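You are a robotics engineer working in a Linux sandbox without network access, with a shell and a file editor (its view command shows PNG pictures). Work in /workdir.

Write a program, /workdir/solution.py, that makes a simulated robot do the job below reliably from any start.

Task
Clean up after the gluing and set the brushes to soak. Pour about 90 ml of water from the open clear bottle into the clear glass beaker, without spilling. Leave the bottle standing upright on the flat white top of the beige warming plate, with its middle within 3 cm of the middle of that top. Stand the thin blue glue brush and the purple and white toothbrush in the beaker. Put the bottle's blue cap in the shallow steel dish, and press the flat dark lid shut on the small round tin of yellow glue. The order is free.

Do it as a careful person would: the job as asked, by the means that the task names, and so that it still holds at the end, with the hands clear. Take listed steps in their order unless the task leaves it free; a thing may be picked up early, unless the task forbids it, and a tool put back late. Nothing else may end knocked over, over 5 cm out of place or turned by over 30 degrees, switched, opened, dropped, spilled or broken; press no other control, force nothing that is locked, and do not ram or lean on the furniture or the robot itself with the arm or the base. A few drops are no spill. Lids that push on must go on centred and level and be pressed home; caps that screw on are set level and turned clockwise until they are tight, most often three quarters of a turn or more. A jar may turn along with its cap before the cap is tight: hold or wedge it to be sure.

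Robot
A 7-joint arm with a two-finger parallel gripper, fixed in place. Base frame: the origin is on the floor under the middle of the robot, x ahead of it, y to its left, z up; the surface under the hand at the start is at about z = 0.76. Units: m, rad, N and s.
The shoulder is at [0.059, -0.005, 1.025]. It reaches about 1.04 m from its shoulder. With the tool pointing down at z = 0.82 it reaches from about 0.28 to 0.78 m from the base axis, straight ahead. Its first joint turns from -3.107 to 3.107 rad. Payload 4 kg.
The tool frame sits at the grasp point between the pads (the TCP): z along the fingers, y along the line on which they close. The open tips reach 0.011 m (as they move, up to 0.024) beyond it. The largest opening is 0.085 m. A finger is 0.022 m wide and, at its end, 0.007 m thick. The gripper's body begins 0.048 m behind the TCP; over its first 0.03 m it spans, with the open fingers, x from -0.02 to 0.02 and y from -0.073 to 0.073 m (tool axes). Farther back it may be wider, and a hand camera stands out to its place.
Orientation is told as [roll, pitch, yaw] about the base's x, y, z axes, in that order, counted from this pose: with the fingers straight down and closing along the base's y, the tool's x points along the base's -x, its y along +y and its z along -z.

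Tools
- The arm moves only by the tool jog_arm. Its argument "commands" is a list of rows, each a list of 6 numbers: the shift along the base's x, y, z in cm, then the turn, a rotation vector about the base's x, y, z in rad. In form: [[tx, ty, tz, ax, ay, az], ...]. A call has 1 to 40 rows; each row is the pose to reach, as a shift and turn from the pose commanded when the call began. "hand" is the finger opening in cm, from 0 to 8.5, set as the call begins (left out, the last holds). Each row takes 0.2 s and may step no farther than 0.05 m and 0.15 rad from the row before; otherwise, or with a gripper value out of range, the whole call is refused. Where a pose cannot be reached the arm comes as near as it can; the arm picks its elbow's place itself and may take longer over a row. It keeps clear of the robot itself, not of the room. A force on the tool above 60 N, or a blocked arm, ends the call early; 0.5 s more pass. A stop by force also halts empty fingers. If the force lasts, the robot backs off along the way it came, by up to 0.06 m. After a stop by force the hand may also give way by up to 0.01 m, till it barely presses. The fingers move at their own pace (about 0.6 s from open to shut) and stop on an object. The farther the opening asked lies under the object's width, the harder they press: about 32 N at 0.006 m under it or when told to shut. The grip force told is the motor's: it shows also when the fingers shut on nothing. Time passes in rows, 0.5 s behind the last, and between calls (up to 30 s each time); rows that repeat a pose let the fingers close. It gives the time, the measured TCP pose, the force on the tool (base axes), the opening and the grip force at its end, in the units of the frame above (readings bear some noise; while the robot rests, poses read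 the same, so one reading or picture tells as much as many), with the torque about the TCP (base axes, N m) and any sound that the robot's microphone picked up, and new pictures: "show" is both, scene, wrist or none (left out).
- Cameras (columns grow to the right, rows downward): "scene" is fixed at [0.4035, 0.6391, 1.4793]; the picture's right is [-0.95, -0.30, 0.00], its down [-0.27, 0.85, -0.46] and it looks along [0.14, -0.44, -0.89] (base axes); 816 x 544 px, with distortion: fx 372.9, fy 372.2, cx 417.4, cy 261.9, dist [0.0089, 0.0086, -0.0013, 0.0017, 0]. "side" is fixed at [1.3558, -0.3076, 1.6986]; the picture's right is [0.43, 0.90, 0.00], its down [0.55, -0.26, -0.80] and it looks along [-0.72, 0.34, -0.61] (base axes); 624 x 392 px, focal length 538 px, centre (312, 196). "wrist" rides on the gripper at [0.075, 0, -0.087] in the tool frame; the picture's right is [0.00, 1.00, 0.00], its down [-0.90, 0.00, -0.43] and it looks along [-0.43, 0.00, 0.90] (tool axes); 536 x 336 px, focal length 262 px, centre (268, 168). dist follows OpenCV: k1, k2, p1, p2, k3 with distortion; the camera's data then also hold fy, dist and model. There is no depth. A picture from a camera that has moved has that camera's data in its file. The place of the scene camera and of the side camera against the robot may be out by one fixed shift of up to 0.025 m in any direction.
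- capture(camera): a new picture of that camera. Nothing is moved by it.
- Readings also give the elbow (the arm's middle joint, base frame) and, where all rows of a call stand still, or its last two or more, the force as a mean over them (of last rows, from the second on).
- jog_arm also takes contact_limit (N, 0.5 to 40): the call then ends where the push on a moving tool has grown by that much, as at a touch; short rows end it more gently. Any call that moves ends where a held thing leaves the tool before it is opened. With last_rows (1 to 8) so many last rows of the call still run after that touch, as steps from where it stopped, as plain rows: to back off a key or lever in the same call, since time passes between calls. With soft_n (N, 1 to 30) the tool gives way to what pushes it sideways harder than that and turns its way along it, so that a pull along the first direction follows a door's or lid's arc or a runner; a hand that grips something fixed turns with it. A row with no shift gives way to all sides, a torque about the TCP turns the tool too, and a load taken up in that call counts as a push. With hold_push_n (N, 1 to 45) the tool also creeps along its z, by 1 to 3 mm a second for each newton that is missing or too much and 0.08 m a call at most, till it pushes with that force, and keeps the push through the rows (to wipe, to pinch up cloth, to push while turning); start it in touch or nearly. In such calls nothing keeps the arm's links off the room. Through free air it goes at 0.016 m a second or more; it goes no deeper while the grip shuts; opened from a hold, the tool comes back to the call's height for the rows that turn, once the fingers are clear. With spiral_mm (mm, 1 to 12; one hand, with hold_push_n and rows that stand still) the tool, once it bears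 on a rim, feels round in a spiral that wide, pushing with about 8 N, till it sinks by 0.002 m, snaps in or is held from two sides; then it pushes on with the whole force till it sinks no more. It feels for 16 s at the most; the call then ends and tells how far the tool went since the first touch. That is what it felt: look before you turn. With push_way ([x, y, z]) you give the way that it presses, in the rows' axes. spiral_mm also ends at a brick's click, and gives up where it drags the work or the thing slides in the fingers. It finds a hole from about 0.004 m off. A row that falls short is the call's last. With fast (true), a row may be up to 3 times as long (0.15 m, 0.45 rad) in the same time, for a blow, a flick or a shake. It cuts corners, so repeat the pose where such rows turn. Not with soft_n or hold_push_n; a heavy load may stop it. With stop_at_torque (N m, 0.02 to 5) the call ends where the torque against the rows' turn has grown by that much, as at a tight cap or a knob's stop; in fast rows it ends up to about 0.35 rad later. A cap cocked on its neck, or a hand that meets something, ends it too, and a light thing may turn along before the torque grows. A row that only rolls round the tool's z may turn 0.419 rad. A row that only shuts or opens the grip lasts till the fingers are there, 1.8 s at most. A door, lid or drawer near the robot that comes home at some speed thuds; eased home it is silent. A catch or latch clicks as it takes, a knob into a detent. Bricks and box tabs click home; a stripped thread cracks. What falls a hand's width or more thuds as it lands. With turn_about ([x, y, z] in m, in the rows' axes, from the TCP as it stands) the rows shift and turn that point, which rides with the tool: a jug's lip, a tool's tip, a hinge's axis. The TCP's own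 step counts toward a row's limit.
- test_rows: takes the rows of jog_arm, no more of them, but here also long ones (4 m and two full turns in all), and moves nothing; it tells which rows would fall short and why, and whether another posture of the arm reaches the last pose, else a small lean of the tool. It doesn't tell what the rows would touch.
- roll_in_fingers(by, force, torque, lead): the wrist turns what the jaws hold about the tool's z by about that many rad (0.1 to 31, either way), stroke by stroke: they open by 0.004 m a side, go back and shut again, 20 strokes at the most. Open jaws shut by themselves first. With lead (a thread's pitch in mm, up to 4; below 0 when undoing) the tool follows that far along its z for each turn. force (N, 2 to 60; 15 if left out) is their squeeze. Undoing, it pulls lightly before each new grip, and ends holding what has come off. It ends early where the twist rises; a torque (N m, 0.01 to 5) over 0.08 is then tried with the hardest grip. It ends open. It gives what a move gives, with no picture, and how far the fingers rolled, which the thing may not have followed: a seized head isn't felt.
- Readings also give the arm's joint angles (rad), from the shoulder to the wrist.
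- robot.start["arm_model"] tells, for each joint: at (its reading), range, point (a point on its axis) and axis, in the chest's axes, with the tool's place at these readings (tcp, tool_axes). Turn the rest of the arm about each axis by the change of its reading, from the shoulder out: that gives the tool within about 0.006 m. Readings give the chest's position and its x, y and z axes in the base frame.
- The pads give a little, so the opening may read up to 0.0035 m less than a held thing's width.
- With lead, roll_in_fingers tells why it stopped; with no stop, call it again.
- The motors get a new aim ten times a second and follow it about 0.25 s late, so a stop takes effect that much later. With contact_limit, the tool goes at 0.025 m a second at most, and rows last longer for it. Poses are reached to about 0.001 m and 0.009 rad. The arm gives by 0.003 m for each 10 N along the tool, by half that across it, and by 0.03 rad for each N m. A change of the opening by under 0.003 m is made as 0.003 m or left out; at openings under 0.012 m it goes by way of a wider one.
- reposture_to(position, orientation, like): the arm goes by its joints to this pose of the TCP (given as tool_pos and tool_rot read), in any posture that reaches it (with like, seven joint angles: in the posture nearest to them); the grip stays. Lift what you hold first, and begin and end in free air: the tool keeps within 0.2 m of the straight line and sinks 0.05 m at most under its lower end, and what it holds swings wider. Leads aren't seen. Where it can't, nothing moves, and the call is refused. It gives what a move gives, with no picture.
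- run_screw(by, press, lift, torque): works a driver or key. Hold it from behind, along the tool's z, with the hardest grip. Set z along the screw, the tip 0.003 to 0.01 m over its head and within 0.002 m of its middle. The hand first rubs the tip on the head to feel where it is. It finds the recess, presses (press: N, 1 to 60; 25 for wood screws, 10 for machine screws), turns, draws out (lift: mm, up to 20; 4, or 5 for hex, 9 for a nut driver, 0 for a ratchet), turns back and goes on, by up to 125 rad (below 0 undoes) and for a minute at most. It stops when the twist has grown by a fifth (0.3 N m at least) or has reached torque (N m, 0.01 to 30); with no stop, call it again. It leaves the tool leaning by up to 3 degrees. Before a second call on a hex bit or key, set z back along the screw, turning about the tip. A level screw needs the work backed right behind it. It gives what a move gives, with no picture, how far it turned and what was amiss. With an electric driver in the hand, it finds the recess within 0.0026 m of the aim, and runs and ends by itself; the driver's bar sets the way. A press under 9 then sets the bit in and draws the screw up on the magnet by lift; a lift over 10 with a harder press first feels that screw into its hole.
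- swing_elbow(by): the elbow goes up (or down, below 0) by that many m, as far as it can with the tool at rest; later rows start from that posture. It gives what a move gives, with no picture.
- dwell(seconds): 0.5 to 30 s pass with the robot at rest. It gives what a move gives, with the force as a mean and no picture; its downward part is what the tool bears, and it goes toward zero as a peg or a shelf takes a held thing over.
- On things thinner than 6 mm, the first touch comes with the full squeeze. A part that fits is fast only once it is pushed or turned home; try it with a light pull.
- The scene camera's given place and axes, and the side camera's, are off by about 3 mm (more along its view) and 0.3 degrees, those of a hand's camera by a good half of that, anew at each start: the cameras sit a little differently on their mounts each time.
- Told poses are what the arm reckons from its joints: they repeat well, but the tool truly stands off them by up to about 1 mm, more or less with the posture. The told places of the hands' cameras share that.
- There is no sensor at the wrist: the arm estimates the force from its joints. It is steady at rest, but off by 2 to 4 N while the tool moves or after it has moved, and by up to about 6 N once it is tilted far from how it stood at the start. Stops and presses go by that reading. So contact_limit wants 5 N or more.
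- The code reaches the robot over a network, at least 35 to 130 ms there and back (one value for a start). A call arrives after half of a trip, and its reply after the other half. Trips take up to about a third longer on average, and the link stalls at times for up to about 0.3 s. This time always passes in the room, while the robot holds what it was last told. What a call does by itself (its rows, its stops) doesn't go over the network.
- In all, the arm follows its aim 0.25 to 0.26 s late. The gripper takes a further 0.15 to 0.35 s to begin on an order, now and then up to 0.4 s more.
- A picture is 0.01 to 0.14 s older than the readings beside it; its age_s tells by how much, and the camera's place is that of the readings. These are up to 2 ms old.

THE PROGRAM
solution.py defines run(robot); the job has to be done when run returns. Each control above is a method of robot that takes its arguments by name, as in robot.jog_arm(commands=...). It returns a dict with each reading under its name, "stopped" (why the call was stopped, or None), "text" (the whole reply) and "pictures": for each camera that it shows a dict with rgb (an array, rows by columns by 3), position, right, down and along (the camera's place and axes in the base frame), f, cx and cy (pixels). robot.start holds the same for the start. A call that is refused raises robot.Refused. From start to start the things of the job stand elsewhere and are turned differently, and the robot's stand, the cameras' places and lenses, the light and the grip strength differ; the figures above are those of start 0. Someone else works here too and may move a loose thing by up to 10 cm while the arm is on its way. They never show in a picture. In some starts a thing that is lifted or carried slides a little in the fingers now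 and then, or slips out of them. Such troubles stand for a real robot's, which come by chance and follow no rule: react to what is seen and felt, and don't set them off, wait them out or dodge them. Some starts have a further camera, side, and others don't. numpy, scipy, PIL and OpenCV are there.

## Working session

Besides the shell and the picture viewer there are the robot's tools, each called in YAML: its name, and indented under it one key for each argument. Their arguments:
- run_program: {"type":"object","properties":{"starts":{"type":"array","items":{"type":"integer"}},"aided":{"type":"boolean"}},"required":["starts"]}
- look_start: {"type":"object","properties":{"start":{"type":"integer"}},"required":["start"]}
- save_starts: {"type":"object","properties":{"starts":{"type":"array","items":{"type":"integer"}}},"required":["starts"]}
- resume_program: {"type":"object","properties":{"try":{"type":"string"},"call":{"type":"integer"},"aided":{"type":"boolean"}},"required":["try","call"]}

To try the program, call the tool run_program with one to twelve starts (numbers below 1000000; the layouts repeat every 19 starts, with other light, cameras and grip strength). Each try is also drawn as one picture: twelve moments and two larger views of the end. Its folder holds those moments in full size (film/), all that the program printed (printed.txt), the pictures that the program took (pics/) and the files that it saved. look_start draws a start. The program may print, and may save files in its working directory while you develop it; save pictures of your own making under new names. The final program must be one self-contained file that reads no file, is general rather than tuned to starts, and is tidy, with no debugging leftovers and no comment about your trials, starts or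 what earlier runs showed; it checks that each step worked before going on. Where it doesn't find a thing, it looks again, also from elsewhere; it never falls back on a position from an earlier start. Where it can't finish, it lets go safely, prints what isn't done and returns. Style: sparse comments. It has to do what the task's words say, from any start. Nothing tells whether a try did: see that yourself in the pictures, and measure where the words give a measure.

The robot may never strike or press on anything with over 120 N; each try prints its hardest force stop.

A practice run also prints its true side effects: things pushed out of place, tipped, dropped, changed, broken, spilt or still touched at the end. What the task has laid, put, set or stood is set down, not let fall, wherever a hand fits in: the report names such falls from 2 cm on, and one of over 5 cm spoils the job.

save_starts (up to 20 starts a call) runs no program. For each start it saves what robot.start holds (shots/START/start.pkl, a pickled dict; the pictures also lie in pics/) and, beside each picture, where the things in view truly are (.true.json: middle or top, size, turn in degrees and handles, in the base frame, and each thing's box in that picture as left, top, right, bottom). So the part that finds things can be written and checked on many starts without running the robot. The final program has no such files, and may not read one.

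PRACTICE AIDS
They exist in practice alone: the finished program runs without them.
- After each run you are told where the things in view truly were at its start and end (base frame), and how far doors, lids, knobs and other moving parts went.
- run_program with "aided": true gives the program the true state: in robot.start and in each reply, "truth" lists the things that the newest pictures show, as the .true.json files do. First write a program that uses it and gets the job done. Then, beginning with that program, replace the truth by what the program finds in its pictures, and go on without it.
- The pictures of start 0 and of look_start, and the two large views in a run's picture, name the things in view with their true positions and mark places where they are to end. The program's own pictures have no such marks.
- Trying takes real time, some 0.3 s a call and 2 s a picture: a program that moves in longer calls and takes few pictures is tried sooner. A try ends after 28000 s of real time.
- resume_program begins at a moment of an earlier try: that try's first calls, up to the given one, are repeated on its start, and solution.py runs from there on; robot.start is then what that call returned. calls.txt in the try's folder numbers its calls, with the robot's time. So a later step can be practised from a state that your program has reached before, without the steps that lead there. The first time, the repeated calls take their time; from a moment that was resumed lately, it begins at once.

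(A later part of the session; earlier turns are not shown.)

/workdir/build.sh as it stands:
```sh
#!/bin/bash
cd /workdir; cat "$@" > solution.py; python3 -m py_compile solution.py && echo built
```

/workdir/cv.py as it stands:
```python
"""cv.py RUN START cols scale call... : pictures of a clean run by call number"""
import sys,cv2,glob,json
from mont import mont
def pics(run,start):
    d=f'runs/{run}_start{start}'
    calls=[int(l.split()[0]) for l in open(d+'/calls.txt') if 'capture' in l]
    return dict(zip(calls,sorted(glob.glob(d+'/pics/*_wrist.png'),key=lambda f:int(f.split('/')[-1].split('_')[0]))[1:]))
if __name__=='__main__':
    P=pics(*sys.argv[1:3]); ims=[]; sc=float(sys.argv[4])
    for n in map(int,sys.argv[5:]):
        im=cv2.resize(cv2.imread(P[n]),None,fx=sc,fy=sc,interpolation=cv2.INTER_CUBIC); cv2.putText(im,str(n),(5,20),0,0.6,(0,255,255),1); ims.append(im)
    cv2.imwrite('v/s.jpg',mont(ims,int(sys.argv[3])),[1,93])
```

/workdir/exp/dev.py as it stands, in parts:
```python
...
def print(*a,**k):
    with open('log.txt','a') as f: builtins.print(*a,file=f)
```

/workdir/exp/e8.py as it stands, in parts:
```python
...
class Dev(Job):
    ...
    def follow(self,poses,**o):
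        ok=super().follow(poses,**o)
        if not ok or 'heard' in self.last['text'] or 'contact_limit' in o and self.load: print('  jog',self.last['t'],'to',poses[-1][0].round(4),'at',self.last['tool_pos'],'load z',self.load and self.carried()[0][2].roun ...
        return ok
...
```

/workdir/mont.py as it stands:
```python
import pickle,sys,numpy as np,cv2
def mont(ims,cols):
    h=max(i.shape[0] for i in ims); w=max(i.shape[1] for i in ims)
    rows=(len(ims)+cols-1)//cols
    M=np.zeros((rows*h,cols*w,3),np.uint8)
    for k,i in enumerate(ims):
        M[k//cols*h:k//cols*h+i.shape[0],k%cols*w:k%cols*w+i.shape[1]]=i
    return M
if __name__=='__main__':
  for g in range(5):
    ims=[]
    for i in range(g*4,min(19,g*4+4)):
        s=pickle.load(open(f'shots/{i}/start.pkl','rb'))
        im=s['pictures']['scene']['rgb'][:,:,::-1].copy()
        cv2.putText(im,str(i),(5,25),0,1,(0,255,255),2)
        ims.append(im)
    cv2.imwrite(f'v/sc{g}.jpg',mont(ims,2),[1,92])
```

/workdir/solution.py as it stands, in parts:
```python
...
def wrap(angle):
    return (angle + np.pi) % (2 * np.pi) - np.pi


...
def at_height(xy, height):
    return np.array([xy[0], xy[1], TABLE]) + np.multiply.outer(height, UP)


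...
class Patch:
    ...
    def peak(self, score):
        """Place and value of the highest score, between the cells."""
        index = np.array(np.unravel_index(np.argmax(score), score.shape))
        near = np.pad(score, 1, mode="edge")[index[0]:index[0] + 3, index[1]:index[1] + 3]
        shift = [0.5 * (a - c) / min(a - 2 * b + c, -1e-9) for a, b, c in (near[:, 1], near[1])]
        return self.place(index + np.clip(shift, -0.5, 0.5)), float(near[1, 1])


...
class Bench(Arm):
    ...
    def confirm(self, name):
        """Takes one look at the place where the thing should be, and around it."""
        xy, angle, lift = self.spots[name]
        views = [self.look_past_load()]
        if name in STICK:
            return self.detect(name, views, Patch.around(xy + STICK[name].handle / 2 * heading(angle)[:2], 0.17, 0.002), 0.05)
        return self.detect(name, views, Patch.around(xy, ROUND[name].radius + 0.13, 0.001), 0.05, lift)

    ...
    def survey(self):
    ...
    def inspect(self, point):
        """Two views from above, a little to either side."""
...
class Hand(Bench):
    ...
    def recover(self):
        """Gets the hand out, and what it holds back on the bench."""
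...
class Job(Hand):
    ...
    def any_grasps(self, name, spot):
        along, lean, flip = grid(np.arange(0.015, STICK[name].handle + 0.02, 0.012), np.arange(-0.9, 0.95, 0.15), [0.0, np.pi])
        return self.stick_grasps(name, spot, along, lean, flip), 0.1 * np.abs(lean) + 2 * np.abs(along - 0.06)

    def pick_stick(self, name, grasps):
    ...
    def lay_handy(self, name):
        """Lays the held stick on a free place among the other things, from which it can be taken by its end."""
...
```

```bash
cd /workdir; cat > exp/r_roll.py <<'E'
def run(robot):
    job=Job(robot); job.survey(); peak=[0]
    close_on=job.close_on
    def watched(name,pose,*a):
        grip=job.grip
        def g(gap):
            if gap==0: peak[0]=np.round(job.last['force'],1)
            grip(gap)
        job.grip=g
        try: close_on(name,pose,*a)
        finally: del job.grip
    job.close_on=watched
    for name,r in [('glue brush',.24),('glue brush',-.24),('glue brush',.12),('toothbrush',.24),('toothbrush',-.24)]:
        def grasps(name,spot):
            legs,cost=job.any_grasps(name,spot); roll=np.tile(np.arange(-2,3)*.12,len(cost)//5)
            return legs,cost+50*np.abs(roll-r)
        try:
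            job.pick_stick(name,grasps); up=job.held[1][:,2]
            txt=f"{name} roll {up[1]:+.2f} lean {up[0]:+.2f} force {peak[0]} gap {job.gap:.4f}"
            job.lay_handy(name); was=job.spots[name]
            job.inspect(at_height(was.xy,0.)); job.confirm(name); now=job.spots[name]
            print(txt,'laid off by',(1000*(now.xy-was.xy)).round(0),round(float(wrap(now.angle-was.angle)),2))
        except Failed as e: print(name,r,'FAILED',e); job.recover()
E
./build.sh src/[a-z]_*.py exp/r_roll.py
```

```text
built
```

run_program:
  starts: [74000,74002,74005,74008]
  aided: true

```text
start 74000: the program ran to its end; ended at 316 s after 155 calls; force stops 0; side effects: none; picture: runs/032_start74000/film.png
truly, at the start (base frame, m): rinse bottle middle [0.345, -0.004, 0.828], turned -102.0 degrees; lab beaker middle [0.273, 0.325, 0.807], turned 81.0 degrees; warming plate top [0.547, -0.33, 0.834], turned -90.0 degrees; glue brush middle [0.53, 0.121, 0.766], turned -84.0 degrees; toothbrush middle [0.34, 0.24, 0.765], turned 0.0 degrees; cap middle [0.48, 0.22, 0.773], turned -90.0 degrees; screw dish middle [0.348, 0.146, 0.774], turned 92.0 degrees; tin of ultraviolet glue middle [0.796, 0.219, 0.77], turned 61.0 degrees; alcohol dish middle [0.61, 0.18, 0.844], slid to -0.0 (shut 0.0, open 0.007); alcohol dispenser middle [0.61, 0.18, 0.797], turned -90.0 degrees; black wiping cloth middle [0.395, 0.352, 0.772], its own corners [[0.333, 0.38, 0.764], [0.344, 0.329, 0.782], [0.438, 0.319, 0.791], [0.46, 0.343, 0.76]], 36% lying open; cell charger plug middle [0.268, -0.1, 0.865], turned 90.0 degrees
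truly, at the end (base frame, m): rinse bottle middle [0.345, -0.004, 0.828], turned -102.0 degrees; lab beaker middle [0.273, 0.325, 0.807], turned 81.0 degrees; warming plate top [0.547, -0.33, 0.834], turned -90.0 degrees; glue brush middle [0.564, 0.096, 0.766], turned 0.0 degrees; toothbrush middle [0.583, 0.273, 0.765], turned 1.0 degrees; cap middle [0.48, 0.22, 0.773], turned -90.0 degrees; screw dish middle [0.348, 0.146, 0.774], turned 92.0 degrees; tin of ultraviolet glue middle [0.796, 0.219, 0.77], turned 61.0 degrees; black wiping cloth middle [0.395, 0.352, 0.772], its own corners [[0.333, 0.38, 0.764], [0.344, 0.329, 0.781], [0.437, 0.319, 0.791], [0.46, 0.343, 0.76]], 35% lying open; alcohol dish middle [0.61, 0.18, 0.844], slid to -0.0 (shut 0.0, open 0.007); alcohol dispenser middle [0.61, 0.18, 0.797], turned -90.0 degrees; blue back cover middle [0.585, 0.401, 0.761], turned 178.0 degrees; teal screwdriver middle [0.399, 0.555, 0.768], turned 13.0 degrees; yellow screwdriver middle [0.493, 0.559, 0.769], turned -164.0 degrees; glue tin lid middle [0.5, -0.01, 0.764], turned -90.0 degrees; camera bracket middle [0.547, 0.604, 0.761], turned -90.0 degrees
truly, parts that move: alcohol dish slides from 0 (shut) to 7 (open) mm: -0 at the start, -0 to -0 on the way, -0 at the end; cell charger key slides from 0 (shut) to 2 (open) mm: -0 at the start, -0 to -0 on the way, -0 at the end; warming plate dial turns from -90 (shut) to 90 (open) degrees: -90 at the start, -90 to -90 on the way, -90 at the end; ultraviolet box lid turns from 0 (shut) to 100 (open) degrees: -0 at the start, -0 to -0 on the way, -0 at the end; flex cable end turns from -100 (shut) to 100 (open) degrees: -0 at the start, -0 to -0 on the way, -0 at the end; warming plate key slides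 from 0 (shut) to 2 (open) mm: -0 at the start, -0 to -0 on the way, -0 at the end; screen cleaner spray trigger turns from 0 (shut) to 20 (open) degrees: -0 at the start, -0 to -0 on the way, -0 at the end; ultraviolet lamp box key slides from 0 (shut) to 2 (open) mm: -0 at the start, -0 to -0 on the way, -0 at the end
glue brush roll +0.23 lean +0.00 force [-0.4  0.5  0.8] gap 0.0119 laid off by [-0. -2.] 0.01
glue brush roll +0.24 lean +0.00 force [-0.8 -0.7  1.6] gap 0.0119 laid off by [ 2. -1.] -0.02
glue brush roll -0.12 lean +0.29 force [0.6 0.  0.3] gap 0.0119 laid off by [ 1. -2.] 0.0
toothbrush roll -0.24 lean -0.29 force [-0.6  0.4  1.1] gap 0.0143 laid off by [ 3. -2.] 0.0
toothbrush roll +0.24 lean +0.14 force [-0.7 -0.2  2.8] gap 0.0140 laid off by [ 1. -3.] 0.02

start 74002: the program ran to its end; ended at 289 s after 148 calls; force stops 0; side effects: none; picture: runs/032_start74002/film.png
truly, at the start (base frame, m): rinse bottle middle [0.267, 0.22, 0.828], turned -4.0 degrees; lab beaker middle [0.223, 0.407, 0.807], turned -60.0 degrees; warming plate top [0.497, -0.08, 0.834], turned -90.0 degrees; glue brush middle [0.716, 0.301, 0.766], turned 149.0 degrees; toothbrush middle [0.29, 0.49, 0.765], turned 0.0 degrees; cap middle [0.43, 0.47, 0.773], turned -90.0 degrees; screw dish middle [0.417, 0.373, 0.774], turned -97.0 degrees; tin of ultraviolet glue middle [0.769, 0.401, 0.77], turned -52.0 degrees; cell charger plug middle [0.218, 0.15, 0.865], turned 90.0 degrees; cell charger cord middle [0.303, 0.132, 0.775]
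truly, at the end (base frame, m): rinse bottle middle [0.267, 0.22, 0.828], turned -4.0 degrees; lab beaker middle [0.223, 0.407, 0.807], turned -60.0 degrees; warming plate top [0.497, -0.08, 0.834], turned -90.0 degrees; glue brush middle [0.39, 0.297, 0.766], turned 0.0 degrees; toothbrush middle [0.683, 0.324, 0.765], turned -30.0 degrees; cap middle [0.431, 0.471, 0.773], turned -91.0 degrees; screw dish middle [0.417, 0.373, 0.774], turned -97.0 degrees; tin of ultraviolet glue middle [0.769, 0.401, 0.77], turned -52.0 degrees; alcohol dish middle [0.56, 0.43, 0.844], slid to -0.0 (shut 0.0, open 0.007); alcohol dispenser middle [0.56, 0.43, 0.797], turned -90.0 degrees; tool pot middle [0.555, 0.238, 0.809], turned -90.0 degrees; cell charger key middle [0.548, 0.153, 0.786], slid to -0.0 (shut 0.0, open 0.002); glue tin lid middle [0.45, 0.24, 0.764], turned -90.0 degrees; cell charger middle [0.497, 0.12, 0.774], turned 90.0 degrees; blue back cover middle [0.535, 0.651, 0.761], turned 178.0 degrees
truly, parts that move: alcohol dish slides from 0 (shut) to 7 (open) mm: -0 at the start, -0 to -0 on the way, -0 at the end; cell charger key slides from 0 (shut) to 2 (open) mm: -0 at the start, -0 to -0 on the way, -0 at the end; warming plate dial turns from -90 (shut) to 90 (open) degrees: -90 at the start, -90 to -90 on the way, -90 at the end; ultraviolet box lid turns from 0 (shut) to 100 (open) degrees: -0 at the start, -0 to -0 on the way, -0 at the end; screen cleaner spray trigger turns from 0 (shut) to 20 (open) degrees: -0 at the start, -0 to -0 on the way, -0 at the end; warming plate key slides from 0 (shut) to 2 (open) mm: -0 at the start, -0 to -0 on the way, -0 at the end; ultraviolet lamp box key slides from 0 (shut) to 2 (open) mm: -0 at the start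, -0 to -0 on the way, -0 at the end
glue brush 0.24 FAILED the arm was stopped on its way
glue brush -0.24 FAILED the arm was stopped on its way
glue brush roll -0.12 lean -0.29 force [0.1 0.  1.5] gap 0.0119 laid off by [ 2. -0.] -0.02
toothbrush roll +0.24 lean +0.42 force [ 0.5 -1.2 -1.2] gap 0.0123 laid off by [-0.  0.] 0.0
toothbrush -0.24 FAILED the toothbrush isn't in the fingers

start 74005: the program ran to its end; ended at 293 s after 155 calls; force stops 0; side effects: none; picture: runs/032_start74005/film.png
truly, at the start (base frame, m): rinse bottle middle [0.366, 0.1, 0.828], turned -100.0 degrees; lab beaker middle [0.312, 0.324, 0.807], turned 52.0 degrees; warming plate top [0.547, -0.03, 0.834], turned -90.0 degrees; glue brush middle [0.318, 0.451, 0.766], turned 47.0 degrees; toothbrush middle [0.334, 0.576, 0.765], turned -9.0 degrees; cap middle [0.48, 0.52, 0.773], turned -90.0 degrees; screw dish middle [0.435, 0.4, 0.774], turned -90.0 degrees; tin of ultraviolet glue middle [0.768, 0.264, 0.77], turned -113.0 degrees; cell charger plug middle [0.268, 0.2, 0.865], turned 90.0 degrees; cell charger cord middle [0.353, 0.182, 0.775]; warming plate plug middle [0.268, 0.0, 0.865], turned 90.0 degrees; glue tin lid middle [0.5, 0.29, 0.764], turned -90.0 degrees; cell charger middle [0.547, 0.17, 0.774], turned 90.0 degrees; tool pot middle [0.605, 0.288, 0.809], turned -90.0 degrees; cell charger key middle [0.598, 0.203, 0.786], slid to -0.0 (shut 0.0, open 0.002); warming plate cord middle [0.358, -0.019, 0.774]
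truly, at the end (base frame, m): rinse bottle middle [0.366, 0.1, 0.828], turned -100.0 degrees; lab beaker middle [0.312, 0.324, 0.807], turned 52.0 degrees; warming plate top [0.547, -0.03, 0.834], turned -90.0 degrees; glue brush middle [0.321, 0.483, 0.766], turned 60.0 degrees; toothbrush middle [0.592, 0.41, 0.765], turned 1.0 degrees; cap middle [0.48, 0.52, 0.773], turned -90.0 degrees; screw dish middle [0.435, 0.4, 0.774], turned -90.0 degrees; tin of ultraviolet glue middle [0.768, 0.264, 0.77], turned -113.0 degrees; alcohol dish middle [0.61, 0.48, 0.844], slid to -0.0 (shut 0.0, open 0.007); cell charger plug middle [0.268, 0.2, 0.865], turned 90.0 degrees; alcohol dispenser middle [0.61, 0.48, 0.797], turned -90.0 degrees; glue tin lid middle [0.5, 0.29, 0.764], turned -90.0 degrees; tool pot middle [0.605, 0.288, 0.809], turned -90.0 degrees; black wiping cloth middle [0.395, 0.652, 0.772], its own corners [[0.333, 0.68, 0.764], [0.344, 0.629, 0.782], [0.438, 0.619, 0.791], [0.46, 0.643, 0.76]], 36% lying open; cell charger cord middle [0.353, 0.182, 0.775]; cell charger key middle [0.598, 0.203, 0.786], slid to -0.0 (shut 0.0, open 0.002)
truly, parts that move: cell charger key slides from 0 (shut) to 2 (open) mm: -0 at the start, -0 to -0 on the way, -0 at the end; warming plate dial turns from -90 (shut) to 90 (open) degrees: -90 at the start, -90 to -90 on the way, -90 at the end; ultraviolet box lid turns from 0 (shut) to 100 (open) degrees: -0 at the start, -0 to -0 on the way, -0 at the end; screen cleaner spray trigger turns from 0 (shut) to 20 (open) degrees: -0 at the start, -0 to -0 on the way, -0 at the end; alcohol dish slides from 0 (shut) to 7 (open) mm: -0 at the start, -0 to -0 on the way, -0 at the end; warming plate key slides from 0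 (shut) to 2 (open) mm: -0 at the start, -0 to -0 on the way, -0 at the end; ultraviolet lamp box key slides from 0 (shut) to 2 (open) mm: -0 at the start, -0 to -0 on the way, -0 at the end
glue brush roll -0.23 lean +0.00 force [-0.5  0.5  1.7] gap 0.0112 laid off by [ 0. -0.] 0.0
glue brush roll +0.24 lean -0.00 force [-1.  -0.2  2.2] gap 0.0112 laid off by [1. 0.] 0.0
glue brush roll -0.12 lean +0.00 force [-1.2  0.2  1.8] gap 0.0120 laid off by [ 1. -0.] 0.01
toothbrush roll +0.24 lean -0.00 force [-0.1  1.9  2.8] gap 0.0145 laid off by [0. 1.] 0.0
toothbrush roll +0.24 lean +0.42 force [-1.4 -0.5  1.4] gap 0.0145 laid off by [0. 1.] 0.0

start 74008: the program ran to its end; ended at 313 s after 155 calls; force stops 0; side effects: none; picture: runs/032_start74008/film.png
truly, at the start (base frame, m): rinse bottle middle [0.4, 0.162, 0.828], turned -140.0 degrees; lab beaker middle [0.269, 0.289, 0.807], turned 74.0 degrees; warming plate top [0.547, -0.13, 0.834], turned -90.0 degrees; glue brush middle [0.543, 0.388, 0.766], turned -85.0 degrees; toothbrush middle [0.34, 0.44, 0.765], turned 0.0 degrees; cap middle [0.48, 0.42, 0.773], turned -90.0 degrees; screw dish middle [0.444, 0.306, 0.774], turned 50.0 degrees; tin of ultraviolet glue middle [0.716, 0.095, 0.77], turned 63.0 degrees; warming plate plug middle [0.268, -0.1, 0.865], turned 90.0 degrees; cell charger plug middle [0.268, 0.1, 0.865], turned 90.0 degrees; warming plate cord middle [0.358, -0.119, 0.774]; warming plate middle [0.547, -0.13, 0.797], turned 90.0 degrees; ultraviolet lamp box plug middle [0.268, -0.37, 0.865], turned 90.0 degrees; cell charger cord middle [0.353, 0.082, 0.775]
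truly, at the end (base frame, m): rinse bottle middle [0.4, 0.162, 0.828], turned -140.0 degrees; lab beaker middle [0.269, 0.289, 0.807], turned 74.0 degrees; warming plate top [0.547, -0.13, 0.834], turned -90.0 degrees; glue brush middle [0.606, 0.287, 0.766], turned 0.0 degrees; toothbrush middle [0.38, 0.411, 0.765], turned 29.0 degrees; cap middle [0.48, 0.42, 0.773], turned -90.0 degrees; screw dish middle [0.444, 0.306, 0.774], turned 50.0 degrees; tin of ultraviolet glue middle [0.716, 0.095, 0.77], turned 63.0 degrees; black wiping cloth middle [0.395, 0.552, 0.772], its own corners [[0.333, 0.58, 0.764], [0.344, 0.529, 0.782], [0.438, 0.519, 0.791], [0.46, 0.543, 0.76]], 36% lying open; cell charger plug middle [0.268, 0.1, 0.865], turned 90.0 degrees; alcohol dish middle [0.61, 0.38, 0.844], slid to -0.0 (shut 0.0, open 0.007); glue tin lid middle [0.5, 0.19, 0.764], turned -90.0 degrees; cell charger cord middle [0.353, 0.082, 0.775]
truly, parts that move: alcohol dish slides from 0 (shut) to 7 (open) mm: -0 at the start, -0 to -0 on the way, -0 at the end; cell charger key slides from 0 (shut) to 2 (open) mm: -0 at the start, -0 to -0 on the way, -0 at the end; ultraviolet box lid turns from 0 (shut) to 100 (open) degrees: -0 at the start, -0 to -0 on the way, -0 at the end; warming plate dial turns from -90 (shut) to 90 (open) degrees: -90 at the start, -90 to -90 on the way, -90 at the end; screen cleaner spray trigger turns from 0 (shut) to 20 (open) degrees: -0 at the start, -0 to -0 on the way, -0 at the end; warming plate key slides from 0 (shut) to 2 (open) mm: -0 at the start, -0 to -0 on the way, -0 at the end; ultraviolet lamp box key slides from 0 (shut) to 2 (open) mm: -0 at the start, -0 to -0 on the way, -0 at the end
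glue brush roll -0.24 lean -0.42 force [0.8 1.1 0.3] gap 0.0105 laid off by [ 3. -5.] 0.03
glue brush roll -0.24 lean +0.15 force [ 0.9 -0.9  1.4] gap 0.0105 laid off by [ 1. -1.] 0.01
glue brush roll +0.12 lean -0.43 force [ 2.1  0.8 -0.4] gap 0.0121 laid off by [-2. -3.] 0.0
toothbrush roll +0.23 lean -0.00 force [ 1.4 -0.2 -0.4] gap 0.0137 laid off by [ 1. -0.] -0.0
toothbrush roll +0.24 lean -0.15 force [ 0.7 -0.3  1.3] gap 0.0137 laid off by [1. 2.] -0.03
```

```bash
cd /workdir && sed -n 40,150p runs/032_start74002/calls.txt | awk '{printf "%s %s %s;", $1,$2,substr($4,1,3)}'; python3 - <<'E'
s=open('exp/r_roll.py').read()
s=s.replace("    close_on=job.close_on\n","""    close_on=job.close_on; follow=job.follow
    def told(poses,**o):
        ok=follow(poses,**o)
        if not ok and 'contact_limit' not in o:
            import traceback
            print('STOP',[f.name for f in traceback.extract_stack()[-7:-1]],'aim',poses[-1][0].round(3),'at',job.last['tool_pos'],job.last['tool_rot'],'q',job.joints,job.last['text'][-330:].split('chest axes')[-1])
        return ok
    job.follow=told
""")
open('exp/r_roll.py','w').write(s)
E
./build.sh src/[a-z]_*.py exp/r_roll.py
```

```text
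40 44.3 cap;41 65.8 jog;42 71.1 rep;43 73.2 jog;44 73.3 cap;45 75.8 jog;46 77.3 jog;47 80.3 jog;48 82.6 jog;49 83.8 jog;50 85.2 jog;51 87.3 jog;52 96.0 rep;53 98.3 jog;54 100.7 jog;55 103.2 rep;56 103.3 cap;57 105.0 rep;58 105.0 cap;59 106.7 rep;60 106.7 cap;61 109.0 rep;62 109.0 cap;63 110.8 rep;64 110.8 cap;65 112.5 rep;66 112.6 cap;67 119.0 rep;68 121.0 jog;69 121.0 cap;70 123.6 jog;71 124.9 jog;72 127.9 jog;73 130.2 jog;74 131.4 jog;75 132.7 jog;76 134.8 jog;77 135.8 jog;78 137.8 jog;79 140.3 jog;80 145.9 rep;81 146.0 cap;82 147.9 rep;83 147.9 cap;84 149.9 rep;85 149.9 cap;86 151.7 rep;87 151.7 cap;88 154.0 rep;89 154.1 cap;90 156.4 rep;91 156.5 cap;92 163.9 rep;93 165.8 jog;94 165.9 cap;95 168.4 jog;96 169.8 jog;97 172.7 jog;98 174.9 jog;99 176.1 jog;100 177.4 jog;101 179.4 jog;102 190.1 rep;103 192.8 jog;104 194.0 jog;105 196.7 jog;106 198.8 jog;107 200.4 jog;108 202.5 jog;109 205.4 rep;110 205.5 cap;111 207.0 jog;112 207.1 cap;113 207.2 cap;114 209.7 jog;115 218.9 rep;116 220.8 jog;117 220.9 cap;118 223.8 jog;119 225.0 jog;120 228.0 jog;121 230.3 jog;122 231.5 jog;123 232.8 jog;124 234.8 jog;125 240.5 rep;126 243.5 jog;127 244.7 jog;128 247.5 jog;129 249.7 jog;130 251.2 jog;131 253.6 jog;132 258.6 rep;133 258.7 cap;134 260.0 jog;135 260.1 cap;136 260.2 cap;137 262.9 jog;138 270.1 rep;139 272.4 jog;140 272.4 cap;141 274.9 jog;142 276.6 jog;143 279.6 jog;144 281.8 jog;145 283.9 jog;146 285.1 jog;147 286.8 jog;148 288.9 jog;built
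```

run_program:
  starts: [74002]
  aided: true

```text
start 74002: the program ran to its end; ended at 289 s after 147 calls; force stops 0; side effects: none; picture: runs/033_start74002/film.png
truly, at the start (base frame, m): rinse bottle middle [0.267, 0.22, 0.828], turned -4.0 degrees; lab beaker middle [0.223, 0.407, 0.807], turned -60.0 degrees; warming plate top [0.497, -0.08, 0.834], turned -90.0 degrees; glue brush middle [0.716, 0.301, 0.766], turned 149.0 degrees; toothbrush middle [0.29, 0.49, 0.765], turned 0.0 degrees; cap middle [0.43, 0.47, 0.773], turned -90.0 degrees; screw dish middle [0.417, 0.373, 0.774], turned -97.0 degrees; tin of ultraviolet glue middle [0.769, 0.401, 0.77], turned -52.0 degrees; cell charger plug middle [0.218, 0.15, 0.865], turned 90.0 degrees; cell charger cord middle [0.303, 0.132, 0.775]
truly, at the end (base frame, m): rinse bottle middle [0.267, 0.22, 0.828], turned -4.0 degrees; lab beaker middle [0.223, 0.407, 0.807], turned -60.0 degrees; warming plate top [0.497, -0.08, 0.834], turned -90.0 degrees; glue brush middle [0.712, 0.347, 0.766], turned 0.0 degrees; toothbrush middle [0.407, 0.291, 0.765], turned -1.0 degrees; cap middle [0.43, 0.47, 0.773], turned -90.0 degrees; screw dish middle [0.417, 0.373, 0.774], turned -97.0 degrees; tin of ultraviolet glue middle [0.769, 0.401, 0.77], turned -52.0 degrees; cell charger plug middle [0.218, 0.15, 0.865], turned 90.0 degrees; alcohol dish middle [0.56, 0.43, 0.844], slid to -0.0 (shut 0.0, open 0.007); glue tin lid middle [0.45, 0.24, 0.764], turned -90.0 degrees; tool pot middle [0.547, 0.225, 0.809], turned -88.0 degrees; alcohol dispenser middle [0.56, 0.43, 0.797], turned -90.0 degrees; cell charger cord middle [0.303, 0.132, 0.775]; cell charger key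 middle [0.548, 0.153, 0.786], slid to -0.0 (shut 0.0, open 0.002); cell charger middle [0.497, 0.12, 0.774], turned 90.0 degrees
truly, parts that move: alcohol dish slides from 0 (shut) to 7 (open) mm: -0 at the start, -0 to -0 on the way, -0 at the end; cell charger key slides from 0 (shut) to 2 (open) mm: -0 at the start, -0 to -0 on the way, -0 at the end; warming plate dial turns from -90 (shut) to 90 (open) degrees: -90 at the start, -90 to -90 on the way, -90 at the end; ultraviolet box lid turns from 0 (shut) to 100 (open) degrees: -0 at the start, -0 to -0 on the way, -0 at the end; screen cleaner spray trigger turns from 0 (shut) to 20 (open) degrees: -0 at the start, -0 to -0 on the way, -0 at the end; warming plate key slides from 0 (shut) to 2 (open) mm: -0 at the start, -0 to -0 on the way, -0 at the end; ultraviolet lamp box key slides from 0 (shut) to 2 (open) mm: -0 at the start, -0 to -0 on the way, -0 at the end
glue brush 0.24 FAILED the arm was stopped on its way
glue brush roll -0.24 lean -0.29 force [ 0.4 -0.6  1.1] gap 0.0115 laid off by [-0. -3.] -0.0
glue brush roll -0.12 lean +0.56 force [ 0.4 -0.7  0.6] gap 0.0119 laid off by [-0.  1.] 0.0
toothbrush roll +0.24 lean +0.42 force [ 0.3 -2.1  0.3] gap 0.0123 laid off by [-1. -0.] 0.0
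STOP ['run', 'pick_stick', 'watched', 'close_on', 'g', 'grip'] aim [0.334 0.303 0.79 ] at [0.3342, 0.3049, 0.7937] [0.239, 0.145, -3.107] q [ 1.042  0.681  0.028  1.868  0.346  0.749 -1.274] : [[1.0, 0.0, 0.0], [0.0, 1.0, 0.0], [0.0, 0.0, 1.0]]
stopped in row 3: the held thing left the tool; the commanded pose is now the measured one
toothbrush -0.24 FAILED the toothbrush isn't in the fingers
```

```bash
cd /workdir && sed -n 40,150p runs/033_start74002/calls.txt | awk '{printf "%s %s %s;", $1,$2,substr($4,1,3)}'; ls runs/033_start74002/film; python3 - <<'E'
import sys; sys.path.insert(0,'.')
from cv import pics
print(list(pics('033',74002))[20:])
E
```

```text
40 46.7 cap;41 64.2 jog;42 69.4 rep;43 71.6 jog;44 71.7 cap;45 74.2 jog;46 75.5 jog;47 78.5 jog;48 80.8 jog;49 82.0 jog;50 83.5 jog;51 85.7 jog;52 92.8 rep;53 95.1 jog;54 97.5 jog;55 101.3 rep;56 101.3 cap;57 103.7 rep;58 103.7 cap;59 105.5 rep;60 105.5 cap;61 107.8 rep;62 107.9 cap;63 110.2 rep;64 110.3 cap;65 111.8 rep;66 111.9 cap;67 116.8 rep;68 118.8 jog;69 118.9 cap;70 121.4 jog;71 122.5 jog;72 125.5 jog;73 127.7 jog;74 128.8 jog;75 130.0 jog;76 131.9 jog;77 138.9 rep;78 141.7 jog;79 142.9 jog;80 145.6 jog;81 147.8 jog;82 149.3 jog;83 151.5 jog;84 158.3 rep;85 158.3 cap;86 159.9 jog;87 159.9 cap;88 160.0 cap;89 162.5 jog;90 168.1 rep;91 170.4 jog;92 170.5 cap;93 173.0 jog;94 174.2 jog;95 177.1 jog;96 179.3 jog;97 180.4 jog;98 181.6 jog;99 183.7 jog;100 194.4 rep;101 197.2 jog;102 198.3 jog;103 201.2 jog;104 203.4 jog;105 204.9 jog;106 207.1 jog;107 212.1 rep;108 212.1 cap;109 213.6 jog;110 213.7 cap;111 213.8 cap;112 216.5 jog;113 223.2 rep;114 225.2 jog;115 225.2 cap;116 228.1 jog;117 229.3 jog;118 232.3 jog;119 234.6 jog;120 235.8 jog;121 236.9 jog;122 238.9 jog;123 243.7 rep;124 246.5 jog;125 247.6 jog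;126 250.3 jog;127 252.6 jog;128 254.2 jog;129 256.3 jog;130 263.9 rep;131 264.0 cap;132 265.5 jog;133 265.6 cap;134 265.6 cap;135 268.2 jog;136 271.6 rep;137 273.6 jog;138 273.6 cap;139 276.8 jog;140 277.9 jog;141 280.9 jog;142 282.7 jog;143 285.0 jog;144 286.2 jog;145 287.4 jog;146 289.3 jog;00_0s.png
01_20s.png
02_32s.png
03_64s.png
04_81s.png
05_108s.png
06_126s.png
07_151s.png
08_180s.png
09_216s.png
10_244s.png
11_289s.png
[44, 56, 58, 60, 62, 64, 66, 69, 85, 87, 88, 92, 108, 110, 111, 115, 131, 133, 134, 138]
```

View /workdir/runs/033_start74002/film.png

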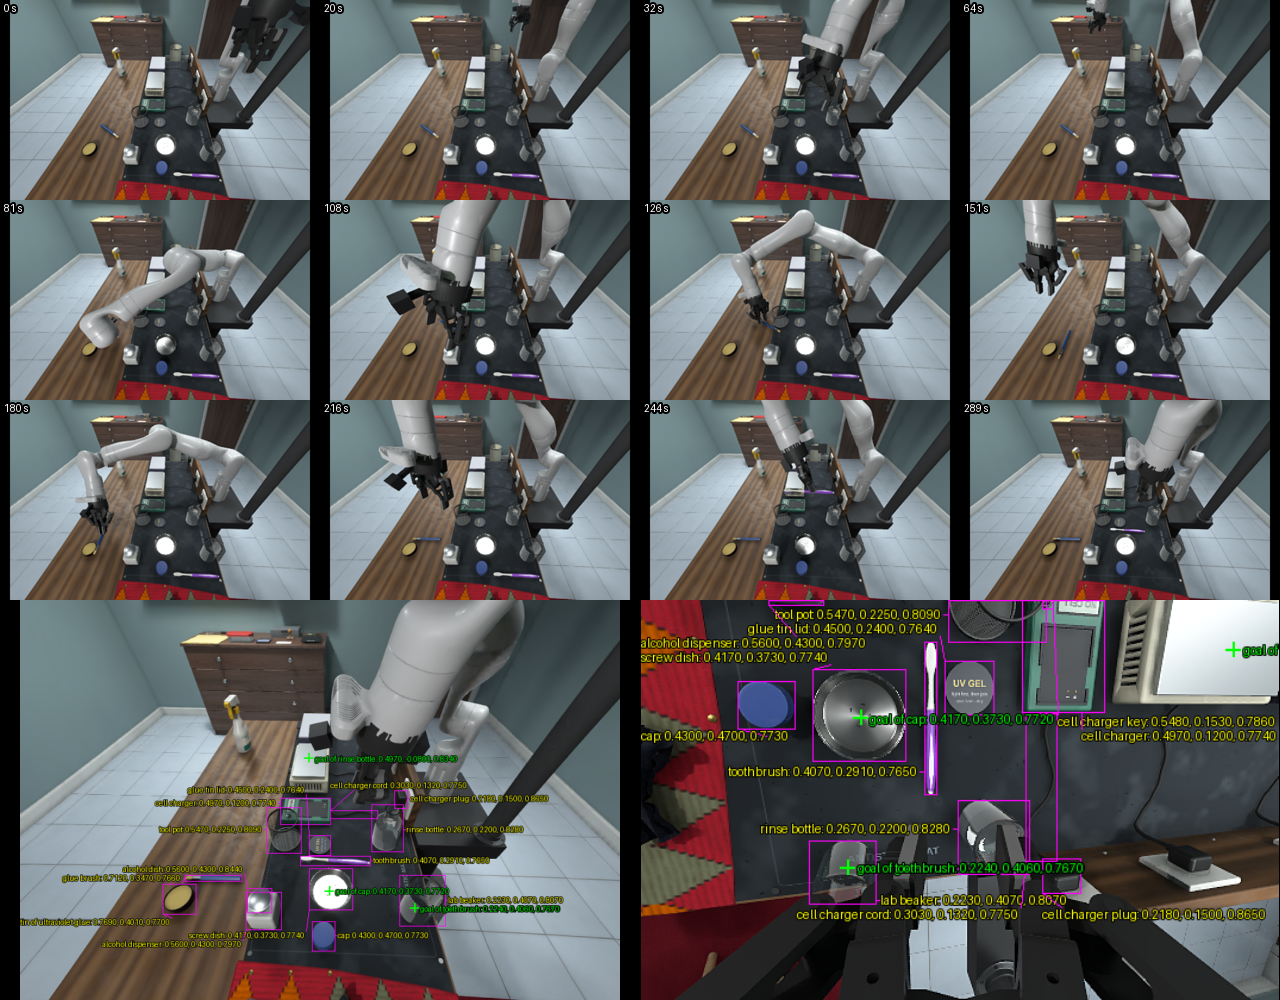

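```bash
cd /workdir && diff -r src bak/src_029; ls runs | tail -8; cat build.sh; wc -l src/*.py
```

```text
diff -r src/h_job.py bak/src_029/h_job.py
268,272c268,272
<     def stick_grasps(self, name, spot, along, lean, flip, roll):
<         way, axis = heading(spot.angle), place_at(name, spot)[0]
<         place, frame = pinch(spot.xy, np.full(len(lean), spot.angle), lean, STICK[name].width, 0.0012 + 0.014 * np.abs(roll))
<         grasp = compose((axis + along[:, None] * way, turn(roll[:, None] * way)), (place - axis, frame @ about_z(flip)))
<         view = sighting(grasp[1], at_height(spot.xy, 0.0) + 0.065 * way, 0.23, up=0.1)
---
>     def stick_grasps(self, name, spot, along, lean, flip):
>         kind = STICK[name]
>         place, frame = pinch(spot.xy, np.full(len(lean), spot.angle), lean, kind.width, 0.0012)
>         grasp = place + along[:, None] * heading(spot.angle), frame @ about_z(flip)
>         view = sighting(grasp[1], at_height(spot.xy, 0.0) + 0.065 * heading(spot.angle), 0.23, up=0.1)
279c279
<         along, lean, flip, roll = grid([0.5, 1.0, 1.6], np.arange(0.0, 0.8, 0.15), [0.0, np.pi], [0.0])
---
>         along, lean, flip = grid(np.array([0.5, 1.0, 1.6]), np.arange(0.0, 0.8, 0.15), [0.0, np.pi])
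281c281
<         legs = self.stick_grasps(name, spot, np.minimum(along * 0.16 * kind.length, kind.length - 0.11), lean, flip, roll)
---
>         legs = self.stick_grasps(name, spot, np.minimum(along * 0.16 * kind.length, kind.length - 0.11), lean, flip)
285,289c285,286
<         """Ways of taking a stick anywhere, rolled a little about it where the arm's reach needs that."""
<         along, lean, flip, roll = grid(np.arange(0.015, STICK[name].handle + 0.02, 0.012), np.arange(-0.9, 0.95, 0.15),
<                                        [0.0, np.pi], np.arange(-2, 3) * 0.12)
<         cost = 0.1 * np.abs(lean) + 2 * np.abs(along - 0.06) + 5 * np.abs(roll)
<         return self.stick_grasps(name, spot, along, lean, flip, roll), cost
---
>         along, lean, flip = grid(np.arange(0.015, STICK[name].handle + 0.02, 0.012), np.arange(-0.9, 0.95, 0.15), [0.0, np.pi])
>         return self.stick_grasps(name, spot, along, lean, flip), 0.1 * np.abs(lean) + 2 * np.abs(along - 0.06)
029_start73011
030_start73000
031_start73000
032_start74000
032_start74002
032_start74005
032_start74008
033_start74002
#!/bin/bash
cd /workdir; cat "$@" > solution.py; python3 -m py_compile solution.py && echo built
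  136 src/a_head.py
  118 src/b_kin.py
   99 src/base0.py
  116 src/c_view.py
  455 src/d_find.py
  127 src/e_arm.py
  258 src/f_bench.py
  162 src/g_hand.py
  376 src/h_job.py
   47 src/i_run.py
 1894 total
```

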